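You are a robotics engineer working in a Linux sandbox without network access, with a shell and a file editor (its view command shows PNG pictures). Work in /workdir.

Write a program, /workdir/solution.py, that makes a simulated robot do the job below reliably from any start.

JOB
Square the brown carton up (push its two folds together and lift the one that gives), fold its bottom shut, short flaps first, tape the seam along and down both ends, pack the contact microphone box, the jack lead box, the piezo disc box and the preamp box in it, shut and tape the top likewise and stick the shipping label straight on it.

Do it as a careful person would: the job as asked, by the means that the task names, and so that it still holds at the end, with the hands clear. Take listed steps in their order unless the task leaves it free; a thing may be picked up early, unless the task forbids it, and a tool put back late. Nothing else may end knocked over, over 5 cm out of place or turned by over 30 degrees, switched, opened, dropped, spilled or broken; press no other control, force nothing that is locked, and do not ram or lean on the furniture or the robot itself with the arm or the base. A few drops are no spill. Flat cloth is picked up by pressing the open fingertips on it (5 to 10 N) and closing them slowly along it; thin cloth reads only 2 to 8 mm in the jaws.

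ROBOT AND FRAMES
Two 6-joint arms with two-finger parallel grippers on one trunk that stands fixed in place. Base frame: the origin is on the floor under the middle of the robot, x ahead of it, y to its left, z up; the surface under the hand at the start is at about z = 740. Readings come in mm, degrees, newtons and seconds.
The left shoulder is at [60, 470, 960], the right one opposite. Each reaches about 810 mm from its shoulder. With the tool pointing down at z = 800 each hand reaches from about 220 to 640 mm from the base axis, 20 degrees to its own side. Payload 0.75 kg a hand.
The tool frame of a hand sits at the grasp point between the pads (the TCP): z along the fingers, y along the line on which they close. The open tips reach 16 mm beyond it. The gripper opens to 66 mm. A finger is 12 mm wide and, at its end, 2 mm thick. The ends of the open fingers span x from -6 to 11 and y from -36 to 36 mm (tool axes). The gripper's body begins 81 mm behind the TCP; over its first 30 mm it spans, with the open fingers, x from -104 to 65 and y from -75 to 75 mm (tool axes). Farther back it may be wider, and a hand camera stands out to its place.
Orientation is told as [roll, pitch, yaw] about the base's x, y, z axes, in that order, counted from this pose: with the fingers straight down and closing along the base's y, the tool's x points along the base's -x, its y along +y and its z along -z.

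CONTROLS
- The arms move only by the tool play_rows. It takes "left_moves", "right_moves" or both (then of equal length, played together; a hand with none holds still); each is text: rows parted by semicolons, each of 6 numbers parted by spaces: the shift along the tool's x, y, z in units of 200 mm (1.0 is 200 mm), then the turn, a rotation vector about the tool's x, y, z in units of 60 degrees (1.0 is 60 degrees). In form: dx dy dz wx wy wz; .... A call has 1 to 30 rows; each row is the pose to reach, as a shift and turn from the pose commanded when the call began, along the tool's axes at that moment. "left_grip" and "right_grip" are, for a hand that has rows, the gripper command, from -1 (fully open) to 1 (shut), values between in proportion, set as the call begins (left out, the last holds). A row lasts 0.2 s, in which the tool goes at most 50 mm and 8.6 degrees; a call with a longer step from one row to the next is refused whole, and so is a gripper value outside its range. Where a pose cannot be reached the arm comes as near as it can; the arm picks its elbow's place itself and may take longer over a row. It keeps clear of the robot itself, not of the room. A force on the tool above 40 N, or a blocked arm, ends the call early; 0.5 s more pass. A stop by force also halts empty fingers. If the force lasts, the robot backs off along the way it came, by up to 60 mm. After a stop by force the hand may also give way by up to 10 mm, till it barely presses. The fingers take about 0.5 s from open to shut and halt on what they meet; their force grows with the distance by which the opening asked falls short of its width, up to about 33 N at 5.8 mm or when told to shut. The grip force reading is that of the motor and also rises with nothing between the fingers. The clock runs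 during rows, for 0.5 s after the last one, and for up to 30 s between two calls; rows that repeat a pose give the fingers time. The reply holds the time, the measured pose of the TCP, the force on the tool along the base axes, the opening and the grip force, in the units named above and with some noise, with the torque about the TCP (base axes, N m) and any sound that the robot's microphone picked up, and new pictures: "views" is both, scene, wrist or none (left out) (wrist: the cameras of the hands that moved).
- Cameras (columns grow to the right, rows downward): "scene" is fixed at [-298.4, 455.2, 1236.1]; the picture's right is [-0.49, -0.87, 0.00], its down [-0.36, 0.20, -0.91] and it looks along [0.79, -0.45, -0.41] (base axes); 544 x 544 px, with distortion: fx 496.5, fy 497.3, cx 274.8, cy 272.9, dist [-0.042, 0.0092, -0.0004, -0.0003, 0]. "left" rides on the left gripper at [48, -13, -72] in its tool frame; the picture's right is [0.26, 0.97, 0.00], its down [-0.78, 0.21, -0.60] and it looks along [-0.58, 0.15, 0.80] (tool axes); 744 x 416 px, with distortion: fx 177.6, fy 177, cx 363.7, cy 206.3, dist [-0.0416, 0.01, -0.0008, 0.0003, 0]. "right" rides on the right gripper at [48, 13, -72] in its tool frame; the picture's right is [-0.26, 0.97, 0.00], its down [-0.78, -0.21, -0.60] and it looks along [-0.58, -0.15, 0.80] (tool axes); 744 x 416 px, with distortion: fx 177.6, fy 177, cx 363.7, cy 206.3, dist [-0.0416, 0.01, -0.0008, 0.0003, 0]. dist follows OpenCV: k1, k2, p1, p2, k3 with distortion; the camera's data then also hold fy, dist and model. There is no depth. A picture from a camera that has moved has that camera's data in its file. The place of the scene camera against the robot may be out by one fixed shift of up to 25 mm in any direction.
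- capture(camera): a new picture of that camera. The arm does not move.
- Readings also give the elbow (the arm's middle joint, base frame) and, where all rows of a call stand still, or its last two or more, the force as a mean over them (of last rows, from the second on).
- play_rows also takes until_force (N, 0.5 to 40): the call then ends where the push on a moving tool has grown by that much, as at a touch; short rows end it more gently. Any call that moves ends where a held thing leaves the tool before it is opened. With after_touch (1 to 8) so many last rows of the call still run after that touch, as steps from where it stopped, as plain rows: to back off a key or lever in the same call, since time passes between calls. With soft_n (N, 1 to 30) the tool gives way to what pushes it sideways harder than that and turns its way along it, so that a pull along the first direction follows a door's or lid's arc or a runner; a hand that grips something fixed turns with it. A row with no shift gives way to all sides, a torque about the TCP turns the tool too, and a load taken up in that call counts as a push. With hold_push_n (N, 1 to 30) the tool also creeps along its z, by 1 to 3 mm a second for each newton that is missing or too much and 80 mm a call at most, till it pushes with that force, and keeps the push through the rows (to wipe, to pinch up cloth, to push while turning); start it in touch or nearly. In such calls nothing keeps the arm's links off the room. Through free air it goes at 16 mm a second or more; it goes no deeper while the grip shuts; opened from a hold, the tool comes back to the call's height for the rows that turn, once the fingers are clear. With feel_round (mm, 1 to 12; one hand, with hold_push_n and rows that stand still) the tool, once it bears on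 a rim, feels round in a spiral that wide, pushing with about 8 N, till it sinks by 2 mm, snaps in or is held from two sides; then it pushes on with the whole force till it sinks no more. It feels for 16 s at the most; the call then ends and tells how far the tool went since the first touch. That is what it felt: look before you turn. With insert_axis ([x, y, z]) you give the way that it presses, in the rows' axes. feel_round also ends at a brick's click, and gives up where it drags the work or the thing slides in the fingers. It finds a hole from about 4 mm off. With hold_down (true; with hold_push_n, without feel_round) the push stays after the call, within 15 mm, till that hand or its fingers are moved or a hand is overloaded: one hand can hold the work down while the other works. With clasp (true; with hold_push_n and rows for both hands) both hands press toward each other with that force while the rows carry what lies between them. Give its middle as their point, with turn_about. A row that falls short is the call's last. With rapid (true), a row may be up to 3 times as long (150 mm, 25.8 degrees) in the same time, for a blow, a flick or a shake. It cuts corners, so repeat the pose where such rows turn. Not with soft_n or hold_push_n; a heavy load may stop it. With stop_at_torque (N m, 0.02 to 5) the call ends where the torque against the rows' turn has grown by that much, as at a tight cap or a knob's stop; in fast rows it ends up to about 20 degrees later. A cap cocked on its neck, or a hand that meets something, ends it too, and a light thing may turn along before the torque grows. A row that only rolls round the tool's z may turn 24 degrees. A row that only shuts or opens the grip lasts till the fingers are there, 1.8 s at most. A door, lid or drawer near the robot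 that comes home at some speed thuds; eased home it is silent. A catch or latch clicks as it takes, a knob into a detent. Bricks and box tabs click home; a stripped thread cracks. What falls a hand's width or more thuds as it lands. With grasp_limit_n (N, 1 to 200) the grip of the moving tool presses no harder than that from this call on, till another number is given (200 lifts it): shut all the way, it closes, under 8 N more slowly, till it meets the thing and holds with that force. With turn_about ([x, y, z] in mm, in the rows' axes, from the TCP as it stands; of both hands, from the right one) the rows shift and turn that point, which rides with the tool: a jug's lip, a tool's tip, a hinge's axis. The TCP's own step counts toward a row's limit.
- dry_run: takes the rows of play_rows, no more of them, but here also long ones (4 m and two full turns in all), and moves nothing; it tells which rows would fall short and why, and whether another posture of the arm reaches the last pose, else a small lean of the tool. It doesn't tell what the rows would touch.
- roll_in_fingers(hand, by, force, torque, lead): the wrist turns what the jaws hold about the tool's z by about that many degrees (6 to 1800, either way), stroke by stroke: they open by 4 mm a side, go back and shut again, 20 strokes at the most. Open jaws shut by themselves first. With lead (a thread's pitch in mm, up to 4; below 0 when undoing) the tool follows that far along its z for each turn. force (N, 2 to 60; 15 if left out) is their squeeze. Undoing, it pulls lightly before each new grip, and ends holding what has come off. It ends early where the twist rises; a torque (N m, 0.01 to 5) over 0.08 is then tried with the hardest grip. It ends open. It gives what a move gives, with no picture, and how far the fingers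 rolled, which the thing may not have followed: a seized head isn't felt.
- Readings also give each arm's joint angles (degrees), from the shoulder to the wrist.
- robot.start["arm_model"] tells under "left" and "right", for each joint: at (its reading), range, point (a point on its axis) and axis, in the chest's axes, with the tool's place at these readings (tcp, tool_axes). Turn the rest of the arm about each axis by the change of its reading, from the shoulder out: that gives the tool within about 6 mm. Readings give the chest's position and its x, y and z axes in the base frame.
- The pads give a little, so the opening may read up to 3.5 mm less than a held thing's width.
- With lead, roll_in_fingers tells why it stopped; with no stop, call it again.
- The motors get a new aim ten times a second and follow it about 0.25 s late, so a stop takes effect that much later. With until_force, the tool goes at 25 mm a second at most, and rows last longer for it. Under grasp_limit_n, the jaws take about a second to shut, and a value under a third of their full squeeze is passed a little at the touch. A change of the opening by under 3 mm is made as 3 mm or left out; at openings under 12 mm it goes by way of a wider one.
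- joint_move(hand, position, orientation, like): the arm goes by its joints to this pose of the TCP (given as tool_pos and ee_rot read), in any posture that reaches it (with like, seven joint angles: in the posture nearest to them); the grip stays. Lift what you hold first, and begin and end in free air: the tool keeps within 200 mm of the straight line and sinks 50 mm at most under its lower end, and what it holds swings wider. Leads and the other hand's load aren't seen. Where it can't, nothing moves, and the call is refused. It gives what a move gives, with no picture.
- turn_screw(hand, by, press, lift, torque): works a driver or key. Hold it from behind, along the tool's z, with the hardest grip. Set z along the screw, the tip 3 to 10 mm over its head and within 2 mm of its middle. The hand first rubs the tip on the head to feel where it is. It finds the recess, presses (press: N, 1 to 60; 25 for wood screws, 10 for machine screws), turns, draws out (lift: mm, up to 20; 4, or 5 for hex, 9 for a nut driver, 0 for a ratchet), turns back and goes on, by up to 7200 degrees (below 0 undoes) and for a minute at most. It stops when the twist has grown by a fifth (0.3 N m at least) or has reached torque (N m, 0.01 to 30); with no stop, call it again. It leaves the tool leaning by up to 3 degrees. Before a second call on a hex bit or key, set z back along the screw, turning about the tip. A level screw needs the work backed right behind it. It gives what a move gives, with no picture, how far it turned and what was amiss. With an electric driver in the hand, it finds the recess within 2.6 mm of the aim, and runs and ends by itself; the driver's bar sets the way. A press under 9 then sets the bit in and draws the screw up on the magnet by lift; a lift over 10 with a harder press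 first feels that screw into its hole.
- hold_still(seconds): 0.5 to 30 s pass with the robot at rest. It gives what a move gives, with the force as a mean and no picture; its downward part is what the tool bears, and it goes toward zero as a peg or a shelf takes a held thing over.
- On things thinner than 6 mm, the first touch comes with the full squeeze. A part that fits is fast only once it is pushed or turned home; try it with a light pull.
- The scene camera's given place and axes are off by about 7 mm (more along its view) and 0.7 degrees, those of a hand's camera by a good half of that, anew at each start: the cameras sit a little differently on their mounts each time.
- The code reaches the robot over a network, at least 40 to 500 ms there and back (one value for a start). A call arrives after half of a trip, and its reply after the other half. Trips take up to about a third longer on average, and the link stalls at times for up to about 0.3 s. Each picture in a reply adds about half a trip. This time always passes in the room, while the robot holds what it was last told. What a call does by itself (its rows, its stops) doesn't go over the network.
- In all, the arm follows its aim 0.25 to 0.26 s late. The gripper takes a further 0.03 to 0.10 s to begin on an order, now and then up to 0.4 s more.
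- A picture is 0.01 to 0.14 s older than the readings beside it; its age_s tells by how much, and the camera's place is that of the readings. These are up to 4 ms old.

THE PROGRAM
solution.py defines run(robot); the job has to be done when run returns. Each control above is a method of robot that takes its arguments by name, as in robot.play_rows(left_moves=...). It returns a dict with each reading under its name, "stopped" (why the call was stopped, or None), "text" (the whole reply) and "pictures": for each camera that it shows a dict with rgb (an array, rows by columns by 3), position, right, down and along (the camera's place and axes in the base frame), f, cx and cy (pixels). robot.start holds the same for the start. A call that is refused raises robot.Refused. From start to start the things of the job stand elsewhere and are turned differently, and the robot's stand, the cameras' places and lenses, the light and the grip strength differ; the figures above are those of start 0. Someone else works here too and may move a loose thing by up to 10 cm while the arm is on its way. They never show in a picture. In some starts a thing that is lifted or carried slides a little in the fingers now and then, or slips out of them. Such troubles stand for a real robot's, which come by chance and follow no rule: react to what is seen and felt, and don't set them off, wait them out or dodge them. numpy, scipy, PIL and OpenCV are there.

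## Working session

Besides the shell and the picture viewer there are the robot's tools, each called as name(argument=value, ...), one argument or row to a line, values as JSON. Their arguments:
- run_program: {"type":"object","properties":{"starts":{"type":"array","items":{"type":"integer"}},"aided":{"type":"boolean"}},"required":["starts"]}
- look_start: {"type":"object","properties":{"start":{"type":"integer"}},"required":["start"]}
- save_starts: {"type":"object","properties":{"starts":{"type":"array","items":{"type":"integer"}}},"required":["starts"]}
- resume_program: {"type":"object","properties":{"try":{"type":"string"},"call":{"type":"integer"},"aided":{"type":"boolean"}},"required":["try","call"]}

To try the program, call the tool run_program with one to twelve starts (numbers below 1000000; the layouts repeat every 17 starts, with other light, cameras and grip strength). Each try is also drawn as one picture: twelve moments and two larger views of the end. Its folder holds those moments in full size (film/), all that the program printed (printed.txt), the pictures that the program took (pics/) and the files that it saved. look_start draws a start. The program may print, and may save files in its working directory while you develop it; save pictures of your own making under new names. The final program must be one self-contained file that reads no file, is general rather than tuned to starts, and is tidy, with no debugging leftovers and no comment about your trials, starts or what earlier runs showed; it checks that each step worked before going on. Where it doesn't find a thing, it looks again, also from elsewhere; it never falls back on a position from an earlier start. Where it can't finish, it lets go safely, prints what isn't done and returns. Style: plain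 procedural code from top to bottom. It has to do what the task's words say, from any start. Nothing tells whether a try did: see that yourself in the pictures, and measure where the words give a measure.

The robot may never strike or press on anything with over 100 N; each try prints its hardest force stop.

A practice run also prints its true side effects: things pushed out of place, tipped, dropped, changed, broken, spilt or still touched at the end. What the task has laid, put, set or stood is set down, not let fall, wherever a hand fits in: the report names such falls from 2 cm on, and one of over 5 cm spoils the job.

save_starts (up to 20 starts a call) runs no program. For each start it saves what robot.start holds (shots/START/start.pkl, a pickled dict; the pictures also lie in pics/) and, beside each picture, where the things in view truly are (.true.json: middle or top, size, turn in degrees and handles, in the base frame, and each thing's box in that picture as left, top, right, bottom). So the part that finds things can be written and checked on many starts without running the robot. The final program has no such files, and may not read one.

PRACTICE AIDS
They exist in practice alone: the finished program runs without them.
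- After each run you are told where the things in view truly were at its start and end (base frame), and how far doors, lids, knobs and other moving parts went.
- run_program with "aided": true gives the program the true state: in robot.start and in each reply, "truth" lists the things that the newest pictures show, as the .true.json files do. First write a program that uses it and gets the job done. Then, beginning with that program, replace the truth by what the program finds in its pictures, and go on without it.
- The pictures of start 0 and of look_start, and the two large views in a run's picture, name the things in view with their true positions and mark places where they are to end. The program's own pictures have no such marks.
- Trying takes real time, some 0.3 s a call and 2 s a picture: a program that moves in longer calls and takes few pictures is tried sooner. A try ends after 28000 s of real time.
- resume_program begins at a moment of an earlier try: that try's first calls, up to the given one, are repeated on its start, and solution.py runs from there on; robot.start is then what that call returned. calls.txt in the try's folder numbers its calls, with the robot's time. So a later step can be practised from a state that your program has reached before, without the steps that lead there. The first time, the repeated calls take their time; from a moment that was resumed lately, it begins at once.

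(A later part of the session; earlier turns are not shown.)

```bash
cd /workdir && cat src/3shapes.py src/4route.py
```

```text
# ---------------------------------------------------------------- shapes of things

def solid(corners):
    """A convex body: its faces' planes, which of them are broad enough to show, and points along its edges."""
    corners = np.array(corners, float)
    hull, marks = ConvexHull(corners), []
    faces, numbers = np.unique(hull.equations.round(5), axis=0, return_inverse=True)
    for a, triangle, neighbours in zip(numbers.ravel(), hull.simplices, hull.neighbors):
        for k, b in enumerate(numbers.ravel()[neighbours]):
            start, end = corners[np.delete(triangle, k)]
            if a < b and norm(end - start) > 5:
                shares = np.linspace(0, 1, 2 * int(norm(end - start) // 9 + 1) + 1)[1::2]
                marks += [(start + t * (end - start), unit(end - start), (a, b)) for t in shares]
    points, ways, pairs = map(np.array, zip(*marks))
    depths = np.ptp(corners @ faces[:, :3].T, axis=0)
    return dict(normals=faces[:, :3], reach=-faces[:, 3], broad=(depths < 4) | (depths.min() > 4),
                points=points, ways=ways, faces=pairs)


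def block(x, y, z):
    return solid([(a * x, b * y, c * z) for a in (-0.5, 0.5) for b in (-0.5, 0.5) for c in (-0.5, 0.5)])


def drum(radius, height):
    return solid([radius * heading(a) + b * height * EZ for a in range(0, 360, 15) for b in (-0.5, 0.5)])


LONG, SHORT, DEEP, FLAP, CARD = 210.0, 150.0, 96.0, 76.0, 3.5
WALLS = (block(LONG, CARD, DEEP), block(SHORT, CARD, DEEP - 8))
FLAPS = (block(LONG - 4, CARD, FLAP), block(SHORT - 4, CARD, FLAP))
BOXES = {"contact microphone box": (78, 52, 36), "jack lead box": (84, 50, 32),
         "piezo disc box": (62, 48, 28), "preamp box": (66, 46, 34)}
BOX_SHAPES = {name: block(*size) for name, size in BOXES.items()}
ROLL, HANDLE, ROLLER = drum(54.5, 48), block(128, 22, 30), V(186.5, -33, 0)
LABEL = block(114, 76, 0.2)
LEAFLET = solid([(x, y, z) for x, z in ((235, 0), (400, 270), (560, 270), (560, 0)) for y in (-250, 230)])
FINGER = [solid([(x, y, z) for xs, ys, z in ends for x in xs for y in ys]) for ends in (
    (((-2, 9), (0, 2), 16), ((-20, 20), (3, 22), -35)), (((-20, 26), (3, 26), -40), ((-24, 34), (4, 28), -66)))]


def finger_parts(pose, width):
    p, R = pose
    return [(shape, p + s * width / 2 * R[:, 1], R * V(1, s, 1)) for s in (-1, 1) for shape in FINGER]


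def flaps(end, *angles):
    return {"%s%d" % (end, i): angle for i, angle in enumerate(angles)}


def carton_parts(c):
    """The carton's panels. Its sides count back, left, front, right; flaps are shut at 90 and open at 0."""
    R = about_z(c["phi"]) @ spin(EX * (c["tilt"] - 90))
    z = c["z"] if c["tilt"] else TABLE + CARD + SHORT / 2 * sind(c["theta"])
    middle, a, b = V(c["x"], c["y"], z), LONG / 2 * EX, SHORT / 2 * heading(c["theta"])
    parts = []
    for i, (to_wall, along) in enumerate(((-b, a), (a, b), (b, -a), (-a, -b))):
        along = unit(along)
        out = np.cross(along, EZ)
        wall = to_wall + CARD / 2 * out
        parts.append((WALLS[i % 2], middle + R @ wall, R @ np.column_stack([along, -out, EZ])))
        for up, angle in ((EZ, c["upper%d" % i]), (-EZ, c["lower%d" % i])):
            way = up * cosd(angle) - out * sind(angle)
            hinge = wall + up * (DEEP / 2 - 4 * (i % 2))
            parts.append((FLAPS[i % 2], middle + R @ (hinge + FLAP / 2 * way),
                          R @ np.column_stack([along, np.cross(way, along), way])))
    return parts


def pose_of(thing):
    p, R = thing.get("base", (ZERO, np.eye(3)))
    return p + R @ V(thing["x"], thing["y"], thing["z"]), R @ about_z(thing["phi"]) @ spin(V(thing["roll"], thing["pitch"], 0))


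def parts_of(name, thing):
    """The solids that make up a thing, each as (shape, position, axes)."""
    if name == "carton":
        return carton_parts(thing)
    p, R = pose_of(thing)
    if name == "gun":
        return [(ROLL, p + R @ V(81, 27, 0), R), (HANDLE, p + R @ V(-44, 0, 0), R)]
    return [(LABEL if name == "label" else BOX_SHAPES[name], p, R)]


def planes(parts):
    """The faces of all the parts as normals and offsets, and where each part's faces begin."""
    normals = [shape["normals"] @ R.T for shape, p, R in parts]
    offsets = [shape["reach"] + n @ p for (shape, p, R), n in zip(parts, normals)]
    return np.vstack(normals), np.concatenate(offsets), np.cumsum([0] + [len(n) for n in normals[:-1]])


def edge_points(parts):
    return np.vstack([p + shape["points"] @ R.T for shape, p, R in parts])


def distance_between(ours, theirs):
    return min(gaps(np.c_[edge_points(a), edge_points(a)[:, 0] * 0], planes(b)).min() for a, b in ((ours, theirs), (theirs, ours)))


# ---------------------------------------------------------------- moves through free air

FINGER_BALLS = V((3, 2, 12, 6), (2, 6, -2, 9), (0, 11, -20, 14), (-6, 15, -48, 16), (18, 15, -52, 16), (2, 14, -70, 18))
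HAND_BALLS = V(*[(0, y, -96, 26) for y in (-56, -28, 0, 28, 56)], (-83, 0, -104, 32), (-45, 0, -110, 20),
               (30, 0, -100, 20), (0, 0, -135, 38), (0, 0, -170, 36), (0, 0, -200, 40))
FIXTURES = [(block(3000, 3000, 100), V(0, 0, TABLE - 50), np.eye(3)), (block(550, 1400, 200), V(-100, 0, 738), np.eye(3)),
            (drum(85, 250), V(60, 470, 920), np.eye(3)), (drum(85, 250), V(60, -470, 920), np.eye(3))]
CLEARANCE = 18


def camera_place(h):
    return V(48, -13 * SIDE[h], -72)


def balls(h, q, width=None):
    """Balls (x, y, z, radius) that cover a hand, what it holds and its arm."""
    elbow, wrist, p, R = chain(h, q)
    finger = FINGER_BALLS + V(0, (opening(h) if width is None else width) / 2, 0, 0)
    hand = np.vstack([finger, finger * V(1, -1, 1, 1), HAND_BALLS, np.r_[camera_place(h), 22], S["held"][h]])
    arm = between([wrist, elbow, shoulder(h)], 6)[:8]
    return np.vstack([np.c_[p + hand[:, :3] @ R.T, hand[:, 3]], np.c_[arm, np.full(len(arm), 42)]])


def obstacles(props=True):
    parts = FIXTURES + S["props"] * props
    return planes(parts + [part for name in WORLD for part in parts_of(name, WORLD[name])])


def gaps(ours, solids):
    """The distance from a set of balls to each of the solids."""
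    normals, offsets, firsts = solids
    return (np.maximum.reduceat(ours[:, :3] @ normals.T - offsets, firsts, axis=1) - ours[:, 3:]).min(axis=0)


def apart(ours, theirs):
    return (np.linalg.norm(ours[:, None, :3] - theirs[:, :3], axis=2) - ours[:, 3:] - theirs[:, 3]).min()


def other(h):
    return HANDS[h == "left"]


def joint_steps(h, a, b):
    poses = [fk(h, a + (b - a) * t) for t in np.linspace(0, 1, 9)]
    pace = 0.7 if S["holding"][h] else 1
    return int(max(np.abs(b - a).max() / 8, *(steps(u, v, 36 / 8, 7 / 8) for u, v in zip(poses, poses[1:]))) / pace) + 1


def route(h, goal, width, beside):
    """Joint angles along a free way to the goal, while the other arm stands at `beside`; None if there is none."""
    solids, theirs, start = obstacles(), balls(other(h), beside), S["q"][h]

    def room(q):
        ours = balls(h, q, width)
        return np.r_[gaps(ours, solids), apart(ours, theirs) - 10]

    if room(goal)[-1] < 0:
        return None
    need = np.minimum(np.minimum(room(start), room(goal)), CLEARANCE) - 2
    chance = np.random.default_rng(0)
    for attempt in range(400):
        stops = [start, goal]
        if attempt:
            size = 30 + min(attempt, 200)
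            stops[1:1] = [ik(h, shifted(fk(h, q), size * (0.6 * chance.normal(size=3) + V(-0.2, 0.3 * SIDE[h], 1))), q) for q in stops]
            if any(q is None or q[2] < min(start[2], goal[2], 45) for q in stops):
                continue
            stops[1:3] = [q + chance.normal(size=6) * attempt / 12 for q in stops[1:3]]
        plan = [a + (b - a) * t for a, b in zip(stops, stops[1:]) for t in eased(joint_steps(h, a, b))]
        if all(allowed(h, q) and np.all(room(q) >= need) for q in plan):
            return plan
    return None


def schedule(goals, widths):
    """Plans that bring the arms to their goals, together or else one after the other; None if there are none."""
    if len(goals) == 2:
        plans = {h: route(h, goals[h], widths[h], goals[other(h)]) for h in HANDS}
        if all(plans.values()):
            n = max(map(len, plans.values()))
            plans = {h: [S["q"][h]] + plan + plan[-1:] * (n - len(plan)) for h, plan in plans.items()}
            room = [apart(*(balls(h, plans[h][i], widths[h]) for h in HANDS)) for i in range(n + 1)]
            if min(room) >= min(room[0], room[-1], 2 * CLEARANCE) - 2:
                return [{h: plan[1:] for h, plan in plans.items()}]
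    for order in (list(goals), list(goals)[::-1]):
        besides = (S["q"][other(order[0])], goals[order[0]])
        turns = [{h: route(h, goals[h], widths[h], beside)} for h, beside in zip(order, besides)]
        if all(plan for plans in turns for plan in plans.values()):
            return turns
    return None


def swing(goals, grips=None):
    """Take one or both arms through free air to the given joint angles."""
    grips = grips or {}
    if any(q is None for q in goals.values()):
        raise Failed("an arm has no posture for the next step")
    widths = {h: max(opening(h), grips.get(h, 0)) for h in HANDS}
    for attempt in range(3):
        for h in goals:
            if not S["anchored"][h]:
                anchor(h)
            S["trim"][h], S["push"][h] = np.zeros(6), ZERO
        turns = schedule(goals, widths)
        for h in HANDS:
            if turns is None and len(goals) == 2:
                for plans in schedule({h: parked(h)}, widths) or []:
                    drive(plans)
                turns = schedule(goals, widths)
        if turns is None:
            raise Failed("there is no free way for the arms")
        if all(drive(plans, {h: grips[h] for h in plans if h in grips}) for plans in turns):
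            return
    raise Failed("an arm is stopped on its way")


def reach(paths, grips=None):
    """Swing to the first pose of each path, in a posture that serves the whole path."""
    swing({h: posture(h, path) for h, path in paths.items()}, grips)


def viewpoint(h, beside, target, distance, azimuth=0, elevation=70, roll=0):
    """Joint angles for a look at the target, from as near the wanted direction as the arm can get.

    The azimuth counts from the arm's shoulder toward the far side of the table. The other arm stands at `beside`.
    """
    home, solids, theirs = bearing(shoulder(h) - target), obstacles(), balls(other(h), beside, 66)
    for lower, share, more in ((a, b, c) for b in (1, 0.5, 0) for c in (0, 50, 100) for a in range(0, 36, 5)):
        up = elevation - lower
        away = heading(home - SIDE[h] * azimuth * share) * cosd(up) + EZ * sind(up)
        R = frame(-away, heading(home) - 0.5 * EZ) @ about_z(roll * SIDE[h] * share) @ frame(V(-0.22, 0.06 * SIDE[h], 1), EX).T
        q = posture(h, [(target + (distance + more) * away - R @ camera_place(h), R)])
        if q is not None and q[2] > 35:
            ours = balls(h, q, 66)
            if gaps(ours, solids).min() > CLEARANCE and apart(ours, theirs) > 50:
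                return q
    return None


def turn_to(views):
    """Bring the hands' cameras to their views, each given by the arguments of viewpoint."""
    goals = {}
    for h, view in views.items():
        q = viewpoint(h, goals.get(other(h), parked(other(h)) if other(h) in views else S["q"][other(h)]), *view)
        goals[h] = parked(h) if q is None else q
    swing(goals)


def parked(h):
    return branches(h, (V(340, 330 * SIDE[h], 1000), frame(-EZ, -EX)))[0]
```

```bash
cd /workdir && cat src/91label.py src/92run.py src/dbg.py; cat mk.sh; cat dev/fa.py 2>/dev/null || cat fa.py
```

```text
# ---------------------------------------------------------------- the label

LABEL_IN_HAND = dict(x=4, y=4, z=4, phi=5, roll=3, pitch=7)
NIP, DROOP, ASIDE = 47, 37, -35


def nip(at, phi, turn, pitch=25):
    """The pose of jaws that lie one above the other at a point of the label, whose length runs along phi."""
    return tip(at, about_z(phi) @ about_y(pitch) @ about_z(turn) @ frame(EX, -EY))


def pick_label():
    """Pinch the edge of the label that overhangs its feeder and peel it off. Gives the fingers' turn from its length."""
    label = find("label", FLAT, ["right"])
    phi, edge = label["phi"], middle_of("label") - NIP * heading(label["phi"])

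    def poses(turn, pitch, back, up):
        return {"right": nip(edge - back * heading(phi) + up * EZ, phi, turn, pitch)}

    def course(turn, pitch):
        return [(turn, pitch, *key) for key in ((24, 60), (20, 0), (0, -1), (8, 15))] + [(turn, 25, 22, 60), (turn, 25, -10, 140)]

    def merit(keys):
        return min(headroom(paths_of(poses, keys), 26, "label"), 12) - abs(keys[0][0] + 10) / 6 - keys[0][1] / 3

    keys = max((course(turn, pitch) for turn in range(-40, 1, 10) for pitch in (25, 31, 37)), key=merit)
    turn = keys[0][0]
    log("turn %d %d" % keys[0][:2]); why(paths_of(poses, keys), 26, "label")  #dbg
    reach(paths_of(poses, keys), {"right": 26})
    for part in (keys[:2], keys[1:3]):
        glide(poses, part, 5)
        settle(["right"])
    grip(["right"], 0, 4)
    show("nipped", ["right"]); true_label()  #dbg
    glide(poses, keys[2:], 7)
    (p, R), hanging = nip(ZERO, 0, turn), about_y(DROOP)
    take("right", "label", (poses(*keys[2])["right"], aim("right")), (R.T @ (NIP * hanging[:, 0] - p), R.T @ hanging))
    return turn


def show_label(turn):
    """Hang the label over the front flap and look at it. Tells whether it showed in the hand."""
    top, u, v = carton_top()
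    reach({"right": [nip(top + ASIDE * v + along * u + height * EZ, bearing(u), turn) for along, height in ((-28, 85), (-48, 12))]})
    settle(["right"])
    for view in ((210, -14, 55), (260, 5, 60), (240, -30, 45)):
        turn_to({"left": (top + ASIDE * v + 40 * EZ, *view)})
        if look_in_hand("right", "label", LABEL_IN_HAND, ["left", "scene"]):
            return True
    return False


def lay_label():
    """Set the hanging label straight, and lower it from its far end on."""
    locate("carton", [snap("left"), snap("scene")], SHUT)
    (top, u, v), (p, R), (place, axes) = carton_top(), aim("right"), S["grasp"]["right"]
    R = about_z(wrap(bearing(u) + 90 - bearing(R @ axes[:, 1]))) @ R
    start = tip(top + (ASIDE - (R @ (place - 16 * EZ)) @ v) * v - 28 * u + 2 * EZ, R)
    go({"right": shifted(start, 75 * EZ)}, 8)
    settle(["right"], 1)
    true_label()  #dbg
    for back, height in ((0, 58), (-16, 30), (-20, 10)):
        go({"right": shifted(start, back * u + height * EZ)}, 5)
        true_label()  #dbg
    WORLD["label"] = dict(zip("xyz", top + ASIDE * v + 2 * EZ), phi=bearing(u), roll=0, pitch=0)


def press_label():
    """Pin the label with the left hand, draw the right one out, and press the label down all along."""
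    top, u, v = carton_top()

    def poses(along, height, force):
        return {"left": tip(top + along * u + ASIDE * v + height * EZ, frame(-EZ * cosd(40) - u * sind(40), u))}

    def dab(along):
        glide(poses, [(along, 16, 0), (along, 4, 0), (along, 4, 9), (along, 4, 9)], 3, lambda *key: {"left": -key[2] * EZ})

    empty("right")
    reach(paths_of(poses, [(25, 60, 0), (-48, 4, 0)]), {"left": 40})
    go(poses(20, 16, 0), 12)
    settle(["left"])
    dab(20)
    grip(["right"], 14)
    go({"right": shifted(aim("right"), -28 * u + 3 * EZ)}, 5)
    go({"right": shifted(aim("right"), -50 * u - 60 * v + 60 * EZ)}, 16)
    for last, along in zip((20, 50, 35, 5, -10, -24, -37), (50, 35, 5, -10, -24, -37, -50)):
        glide(poses, [(last, 4, 9), (last, 4, 0), (last, 18, 0), (along, 16, 0)], 2, lambda *key: {"left": -key[2] * EZ})
        dab(along)
        true_label()  #dbg
    withdraw(["left"], 70 * EZ)




# ---------------------------------------------------------------- the job

def prepare():
    calibrate()
    survey()


def open_up():
    """Open the flat carton and stand it on its lower flaps."""
    c = WORLD["carton"]
    for force in (19, 19, 22, 22, 24, 24):
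        if c["theta"] < 12:
            spread_tube(force)
            save_state("spread")  #dbg
        if find("carton", LYING)["theta"] >= 12:
            lying = dict(c)
            stand_up()
            if c["tilt"] and look_for("carton", UPRIGHT):
                return
            c.update(lying)
    raise Failed("the carton does not open")


def square_up():
    c, beyond = WORLD["carton"], 141
    for _ in range(5):
        twist_square(beyond)
        if abs(find("carton", UPRIGHT)["theta"] - 90) <= 6:
            return
        if c["theta"] > 70:
            beyond = min(beyond + 90 - c["theta"], 152)
    raise Failed("the carton does not stay square")


def fold_short_flaps():
    gap = 19
    for _ in range(5):
        crease_short_flaps(PLACE, gap)
        c = find("carton", SHORT_FOLDED)
        least = min(c["upper1"], c["upper3"])
        if least > 91:
            return
        if least > 70:
            gap = max(gap - (97 - least) / 3.5, 12)
    raise Failed("the short flaps do not stay down")


def with_gun(press):
    """Fetch the gun, tape the seam and lay the gun back. Tells whether the tape ran off in one piece."""
    whole = False
    for _ in range(5):
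        try:
            if not take_gun():
                continue
            save_state("gun")  #dbg
            if not whole:
                try:
                    whole = tape_seam(press)
                except Dropped:
                    raise
                except Failed as error:
                    print(error)
                    log("  FAILED %s" % error)  #dbg
                    withdraw(["right"], 80 * EZ)
            save_state("taped")  #dbg
            lay_back("right")
            return whole
        except Dropped:
            log("  DROPPED gun")  #dbg
            release("right")
            grip(["right"], 54)
    raise Failed("the tape gun does not stay in the hand")


def is_shut():
    return min(WORLD["carton"]["upper0"], WORLD["carton"]["upper2"]) > 70


def in_place():
    """Whether the carton stands where the right arm can take the gun over it."""
    c = WORLD["carton"]
    return norm((c["x"] - PLACE[0], c["y"] - PLACE[1])) < 18 and -4 < c["phi"] - PLACE[2] < 8


def shut_and_tape():
    c = WORLD["carton"]
    for press in (7.5, 7.5, 8, 8.5, 8.5, 9, 9.5):
        if not in_place() and min(c["upper0"], c["upper2"]) > -20:
            cradle((*PLACE[:2], PLACE[2] + 2), False)
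            find("carton", UPRIGHT)
        whole = False
        if hold_long_flaps() if is_shut() else shut_long_flaps():
            save_state("shut")  #dbg
            whole = with_gun(press)
            withdraw(["left"], 80 * EZ)
        find("carton", LONG_FOLDED)
        if whole and is_shut() and tails_show():
            c.update(flaps("upper", 90, 92, 90, 92))
            return
    raise Failed("the seam is not taped")


def turn_upright():
    """Turn the carton onto its taped bottom and spread its long flaps."""
    c = WORLD["carton"]
    for _ in range(4):
        before = dict(c)
        cradle((380, -12, 82), True)
        if c["lower1"] and look_for("carton", UPRIGHT):
            break
        c.update(before)
        find("carton", SHUT)
    else:
        raise Failed("the carton is not turned over")
    save_state("flipped")  #dbg
    for _ in range(4):
        spread_long_flaps(PLACE)
        find("carton", LONG_FOLDED)
        if max(c["upper0"], c["upper2"]) < -30:
            return
    raise Failed("the long flaps are in the way")


def pack():
    swing({"left": parked("left")})
    turn_to({"right": (middle_of("carton") + 40 * EZ, 330, 0, 45)})
    for name in BOXES:
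        for _ in range(5):
            try:
                if pick_box(name) and put_box(name):
                    break
            except Dropped:
                log("  DROPPED %s" % name); show("", ["left"])  #dbg
                release("left")
                grip(["left"], 66)
        else:
            raise Failed("the %s is not packed" % name)
        save_state(name[:3])  #dbg
    find("carton", UPRIGHT)


def stick_label():
    find("carton", SHUT)
    swing({"left": parked("left")})
    for _ in range(3):
        on_feeder = dict(WORLD["label"])
        if show_label(pick_label()):
            break
        WORLD["label"] = on_feeder
        if not look_for("label", FLAT, ["right"]):
            raise Failed("the label is lost")
        empty("right")
    else:
        raise Failed("the label does not come off its feeder")
    save_state("label")  #dbg
    lay_label()
    press_label()
    label = find("label", FLAT)
    if abs(wrap(label["phi"] - WORLD["carton"]["phi"], 180)) > 5:
        raise Failed("the label is not straight")


def let_go():
    """Take the hands clear of the work, and lay back what they still hold."""
    withdraw(HANDS, 85 * EZ)
    for h in HANDS:
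        if S["holding"][h]:
            lay_back(h)
    swing({h: parked(h) for h in HANDS})


JOB = (("finding the things", prepare), ("opening the carton", open_up), ("squaring it up", square_up),
       ("folding the bottom's short flaps", fold_short_flaps), ("shutting and taping the bottom", shut_and_tape),
       ("turning the carton over", turn_upright), ("packing the boxes", pack),
       ("folding the top's short flaps", fold_short_flaps), ("shutting and taping the top", shut_and_tape),
       ("sticking the label on", stick_label))


def run(robot):
    begin(robot)
    work(0)  #dbg


def work(first):  #dbg
    for i, (what, step) in enumerate(JOB):
        if i < first: continue  #dbg
        save_state("s%d" % i)  #dbg
        try:
            step()
        except (Failed, S["robot"].Refused) as error:
            log("FAILED in %s: %s" % (what, error))  #dbg
            print("Stopped, because %s. Not done: %s." % (error, "; ".join(what for what, step in JOB[i:])))
            break
    else:
        print("The carton is packed, taped and labelled.")
    try:
        let_go()
    except (Failed, S["robot"].Refused) as error:
        print("The hands are not clear, because %s." % error)
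# ---------------------------------------------------------------- dev only
import json, pickle, glob, os, time


def log(s):
    with open("log.txt", "a") as f:
        f.write(s + "\n" * bool(s))


def after_call(rows):
    rep = S["last"]
    extra = [l for l in rep["text"].split("\n") if not l.startswith(("time_s", "left_", "right_", "chest", "truth", "picture", "scene", "heard: rip", "heard: snap")) and "joints allow" not in l]
    extra = [l for l in extra if l and not l.startswith("stops so far")]
    if extra:
        log("   !! %.1f " % rep["time_s"] + " / ".join(extra)[:130])


def show(tag="", hands=HANDS):
    r = S["last"]
    s = "%s t=%.1f" % (tag, r["time_s"])
    for h in hands:
        p = where(h)[0]
        s += " | %s %s off %s F %s w %.1f" % (h[0], np.round(p).astype(int).tolist(), np.round(p - aim(h)[0]).astype(int).tolist(), np.round(r[h + "_ft_force"]).astype(int).tolist(), r[h + "_grip_width"])
    log(s.replace(", ", ","))


def keep_shot(camera, r):
    S.setdefault("shots", []).append(dict(cam=camera, pic=r["pictures"][camera], motors={h: motors(h) for h in HANDS}, width={h: opening(h) for h in HANDS}, truth=r.get("truth"), t=S["last"]["time_s"], world={k: dict(v) for k, v in WORLD.items()}))


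def overlay(view, names, zoom=1):
    im = np.clip(view["rgb"], 0, 255)
    im = np.where((view["free"] < 300)[..., None], 0.6 * im + V(60, 0, 60), im).astype(np.uint8)
    im = cv2.resize(im, None, fx=zoom, fy=zoom, interpolation=cv2.INTER_CUBIC)
    for name in names:
        ids, pixels, out, ends = contour(name, view)
        if len(ids):
            good = edges_near(name, view, pixels, out, 1, 2)[1].max(axis=1) > 0.15
            for p, e, g in zip(pixels, ends, good):
                cv2.circle(im, tuple(int(round(v)) for v in ((p + 0.5) * zoom - 0.5) * 16), 14 + 6 * zoom, ((0, 255, 0) if g else (255, 0, 0)) if e else ((0, 255, 255) if g else (0, 0, 255)), -1, cv2.LINE_AA, 4)
    return im


def sheet(images, cols, path):
    h, w = max(i.shape[0] for i in images), max(i.shape[1] for i in images)
    M = np.zeros((h * -(-len(images) // cols), w * min(cols, len(images)), 3), np.uint8)
    for k, im in enumerate(images):
        M[h * (k // cols):h * (k // cols) + im.shape[0], w * (k % cols):w * (k % cols) + im.shape[1]] = im
    cv2.imwrite(path, M[..., ::-1])


TRUE_NAMES = {"gun": "red tape gun", "label": "shipping label"}


def true_carton(T):
    W = {k.replace("brown carton", "").strip(): v for k, v in T.items() if k.startswith("brown carton")}
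    s = ""
    for a, b in (("", "back wall"), ("left wall", "right wall")):
        if a in W and b in W:
            s = "%s" % np.round((V(*W[a]["centre"]) + W[b]["centre"]) / 2).astype(int).tolist()
    if "" in W: s += " yaw %.0f tilt %.0f" % (W[""]["yaw"], W[""]["tilt"])
    if "left wall" in W and "right wall" in W: s += " phi %.0f" % bearing(V(*W["left wall"]["centre"]) - W["right wall"]["centre"])
    th = [W[k]["now"] for k in ("left wall", "right wall") if k in W]
    s += " th %s" % ("%.0f" % th[0] if th else "?")
    for end in ("bottom", "top"):
        s += " %s " % end[0] + "/".join("%.0f" % W[k]["now"] if k in W else "?" for k in ("%s %s flap" % (side, end) for side in ("back", "left", "front", "right")))
    return s.replace(", ", ",")


def truth_now(n):
    return {t["name"]: t for shot in S.get("shots", [])[-n:] for t in shot["truth"] or []}


def report(name, views, share, tries):
    T, t = truth_now(len(views)), WORLD[name]
    s = "  see#%d %s %.2f%s [%.0f,%.0f,%.0f] phi %.0f" % (len(S["shots"]), name[:6], share, "*" * (tries > 1), t["x"], t["y"], t["z"], t["phi"])
    if name == "carton":
        s += " th %.0f " % t["theta"] + "/".join("%.0f" % t["upper%d" % i] for i in range(4)) + " || " + true_carton(T)
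    elif TRUE_NAMES.get(name, name) in T:
        tr = T[TRUE_NAMES.get(name, name)]
        p, R = pose_of(t)
        s += " tilt %.0f || err %s yaw %.0f tilt %s" % (np.degrees(np.arccos(R[2, 2])), np.round(p + R @ V(45, 17.5, 0) * (name == "gun") - tr["centre"]).astype(int).tolist(), wrap(t["phi"] - tr["yaw"] - 90 * (name != "gun"), 180), tr["tilt"])
    log(s)
    if name == "carton" or share < 0.7 or S.get("draw"):
        sheet([overlay(v, [name]) for v in views[-3:]], 3, "see_%03d_%s.jpg" % (len(S["shots"]), name[:3]))


def true_roller(tag, top, u, cam="scene"):
    r = S["robot"].capture(camera=cam); T = {t["name"]: t for t in r.get("truth") or []}
    p, R = where("right"); C = np.column_stack([u, np.cross(u, EZ), EZ])
    s = "  %s read %s F %s w %.1f" % (tag, (C.T @ (p + R @ S["contact"]["right"] - top)).round().astype(int).tolist(), (C.T @ S["last"]["right_ft_force"]).round().astype(int).tolist(), opening("right"))
    if "red tape gun" in T:
        g, hd = V(*T["red tape gun"]["centre"]), V(*T["red tape gun"]["handles"][0])
        a = unit(g - hd); z = R @ S["grasp"]["right"][1][:, 2]; z = unit(z - a * (z @ a)); x = spin(-9.94 * z) @ a
        s += " true %s lean %.0f tip %.0f" % ((C.T @ (g + 141.5 * x - 50.5 * np.cross(z, x) - top)).round().astype(int).tolist(), np.degrees(np.arctan2(-x @ u, -x[2])), np.degrees(np.arcsin(z[2])))
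    for k, o in (("brown carton left wall", 106.75 * u), ("brown carton", -76.75 * C[:, 1])):
        if k in T: s += " c %s" % (C.T @ (T[k]["centre"] - o - top))[:2].round().astype(int).tolist(); break
    s += " L%s" % (C.T @ lag("left")).round().astype(int).tolist()
    log(s.replace(", ", ",") + " " + S["heard"].replace("heard: ", "").replace("rip, ", "r").replace("rip", "r")[S.get("told", 0):]); S["told"] = len(S["heard"].replace("heard: ", "").replace("rip, ", "r").replace("rip", "r"))


def save_state(tag):
    state = {k: v for k, v in S.items() if k not in ("robot", "shots", "last")}; state["saved"] = S["last"]["time_s"]
    while os.path.exists("state_%s.pkl" % tag): tag += "+"
    pickle.dump((state, WORLD), open("state_%s.pkl" % tag, "wb"))
    log("== %s t=%.1f" % (tag, S["last"]["time_s"]))


def load_state(robot, run, tag):
    state, world = pickle.load(open("/workdir/runs/%s/state_%s.pkl" % (run, tag), "rb"))
    S.update(state, robot=robot, last=robot.start, shots=[])
    assert abs(state.get("saved", robot.start["time_s"]) - robot.start["time_s"]) < 0.25, state["saved"]
    WORLD.update(world); S.setdefault("grasp", {}); WORLD["carton"].setdefault("sway", 0)
    if int(run[:3]) <= 60: S["props"][0] = (LEAFLET, S["props"][0][1] - 335 * EX, np.eye(3))
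    if int(run[:3]) <= 60: WORLD["gun"].update(zip("xy", pose_of(WORLD["gun"])[0] - pose_of(WORLD["gun"])[1] @ V(80.5, 24.8, 0)))


def dump_shots():
    shots = S.get("shots", [])
    for shot in shots:
        if shot["pic"] is not None and shot["pic"]["rgb"].ndim == 3:
            shot["pic"] = dict(shot["pic"], rgb=cv2.imencode(".png", shot["pic"]["rgb"])[1].ravel())
    pickle.dump(shots, open("shots.pkl", "wb"))


def guarded(job):
    import traceback
    try:
        job()
    except Exception:
        log(" | ".join(l.strip() for l in traceback.format_exc().splitlines()[-12:] if "~~" not in l and "^^" not in l and "File" not in l)[-400:])
    dump_shots()




def why(paths, width, *but):
    names = ["table", "slab", "baseL", "baseR"] + ["prop%d" % i for i in range(len(S["props"]))]
    names += ["%s%d" % (n[:6], i) for n in WORLD if n not in but for i in range(len(parts_of(n, WORLD[n])))]
    solids, out = planes(FIXTURES + things_about(*but)), []
    for h, path in paths.items():
        plan = trace(h, path)
        if not plan:
            out.append("%s unreachable" % h); continue
        g, k, b = min((gaps(balls(h, q, width)[i:i + 1], solids).min(), k, i) for k, q in enumerate(plan) for i in range(2 * len(FINGER_BALLS), len(balls(h, q, width))))
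        ball = balls(h, plan[k], width)[b:b + 1]
        out.append("%s %.0f %s step %d/%d ball %d at %s" % (h[0], g, names[gaps(ball, solids).argmin()], k, len(plan), b - 2 * len(FINGER_BALLS), ball[0, :3].round().astype(int).tolist()))
    log("  room " + " | ".join(out))


def peek(tag, cams=("scene", "right")):
    views = [snap(c) for c in cams]
    show(tag); log("     " + true_carton(truth_now(len(cams))))
    S.setdefault("peeks", []).append(np.hstack([cv2.resize(np.clip(v["rgb"], 0, 255).astype(np.uint8)[(slice(150, 400), slice(100, 400)) if v["camera"] == "scene" else (slice(0, 416), slice(122, 622))], (360, 300)) for v in views]))
    cv2.putText(S["peeks"][-1], tag, (3, 14), 0, 0.5, (255, 255, 0), 1)
    sheet(S["peeks"][-12:], 4 // len(cams), "peek.jpg")


def ends_peek():
    top, u, v = carton_top()
    turn_to({"right": (top - 108 * u - 40 * EZ, 200, 75, 35), "left": (top + 108 * u - 40 * EZ, 200, 0, 40)})
    ends_draw({h: snap(h) for h in HANDS})


def ends_draw(views):
    top, u, v = carton_top()
    ims = []
    for h, s in (("right", -1), ("left", 1)):
        view = views[h]
        a, z = np.meshgrid(np.arange(-90, 90, 0.5), np.arange(10, -110, -0.5))
        ims.append(np.clip(sample(view["rgb"], project(view, top + s * 108.5 * u + a[..., None] * v * -s + z[..., None] * EZ)) * 1.3, 0, 255).astype(np.uint8))
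        a, b = np.meshgrid(np.arange(-125, 125, 0.7), np.arange(84, -84, -0.7))
        ims.append(np.clip(sample(view["rgb"], project(view, top + 2 * EZ - a[..., None] * u + b[..., None] * v)), 0, 255).astype(np.uint8))
    S.setdefault("ends", []).extend(ims)
    sheet(S["ends"], 4, "ends.jpg")


def true_label():
    T = {t["name"]: t for c in ("scene", "left") for t in S["robot"].capture(camera=c).get("truth") or []}
    if "shipping label" in T and "brown carton left wall" in T:
        t = T["shipping label"]; top, u, v = carton_top()
        u = heading(wrap(T["brown carton"]["yaw"] - bearing(u), 180) + bearing(u)) if "brown carton" in T else u
        d = V(*t["centre"]) - T["brown carton left wall"]["centre"] + 106.75 * u
        log("   label along %.0f across %.0f yaw %.0f tilt %s z %s" % (d @ u, d @ np.cross(u, EZ), wrap(t["yaw"] + 90 - bearing(u), 180), t["tilt"], t["foot_top_z"]))


def load_any(robot):
    best = None
    S["last"] = robot.start
    for f in sorted(glob.glob("/workdir/runs/*/state_*.pkl"))[::-1]:
        if int(f.split("/")[3][:3]) < 75: continue
        state, world = pickle.load(open(f, "rb"))
        d = abs(state["saved"] - robot.start["time_s"]) + sum(np.abs(state["q"][h] - state["offset"][h] - motors(h)).sum() for h in HANDS) / 100
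        if best is None or d < best[0] - 1e-9: best = (d, f, state, world)
    S.update(best[2], robot=robot, last=robot.start, shots=[]); WORLD.update(best[3])
    upgrade(WORLD["carton"])
    if "origin" not in best[2]: S["origin"], S["holding"] = {}, {h: None for h in HANDS}
    S["origin"] = {k: v for k, v in S["origin"].items() if isinstance(v[0][0], tuple)}
    log("loaded %s %.2f" % (best[1][14:], best[0]))
    return best[1].split("state_")[1][:-4]


def upgrade(c):
    if "lower" in c: c.update(flaps("lower", *(c["lower"] + c.get("sway", 0) * V(1, 0, -1, 0)))); del c["lower"]
    return c
#!/bin/bash
# dev build: ./mk.sh [extra dev files]; the numbered src files, dbg.py, then the extras
cd /workdir/src && cat [1-9]*.py dbg.py $(for f in "$@"; do echo ../dev/$f; done) > ../solution.py && python3 -m py_compile ../solution.py
_run = run
def run(robot):
    guarded(lambda: _run(robot))
```

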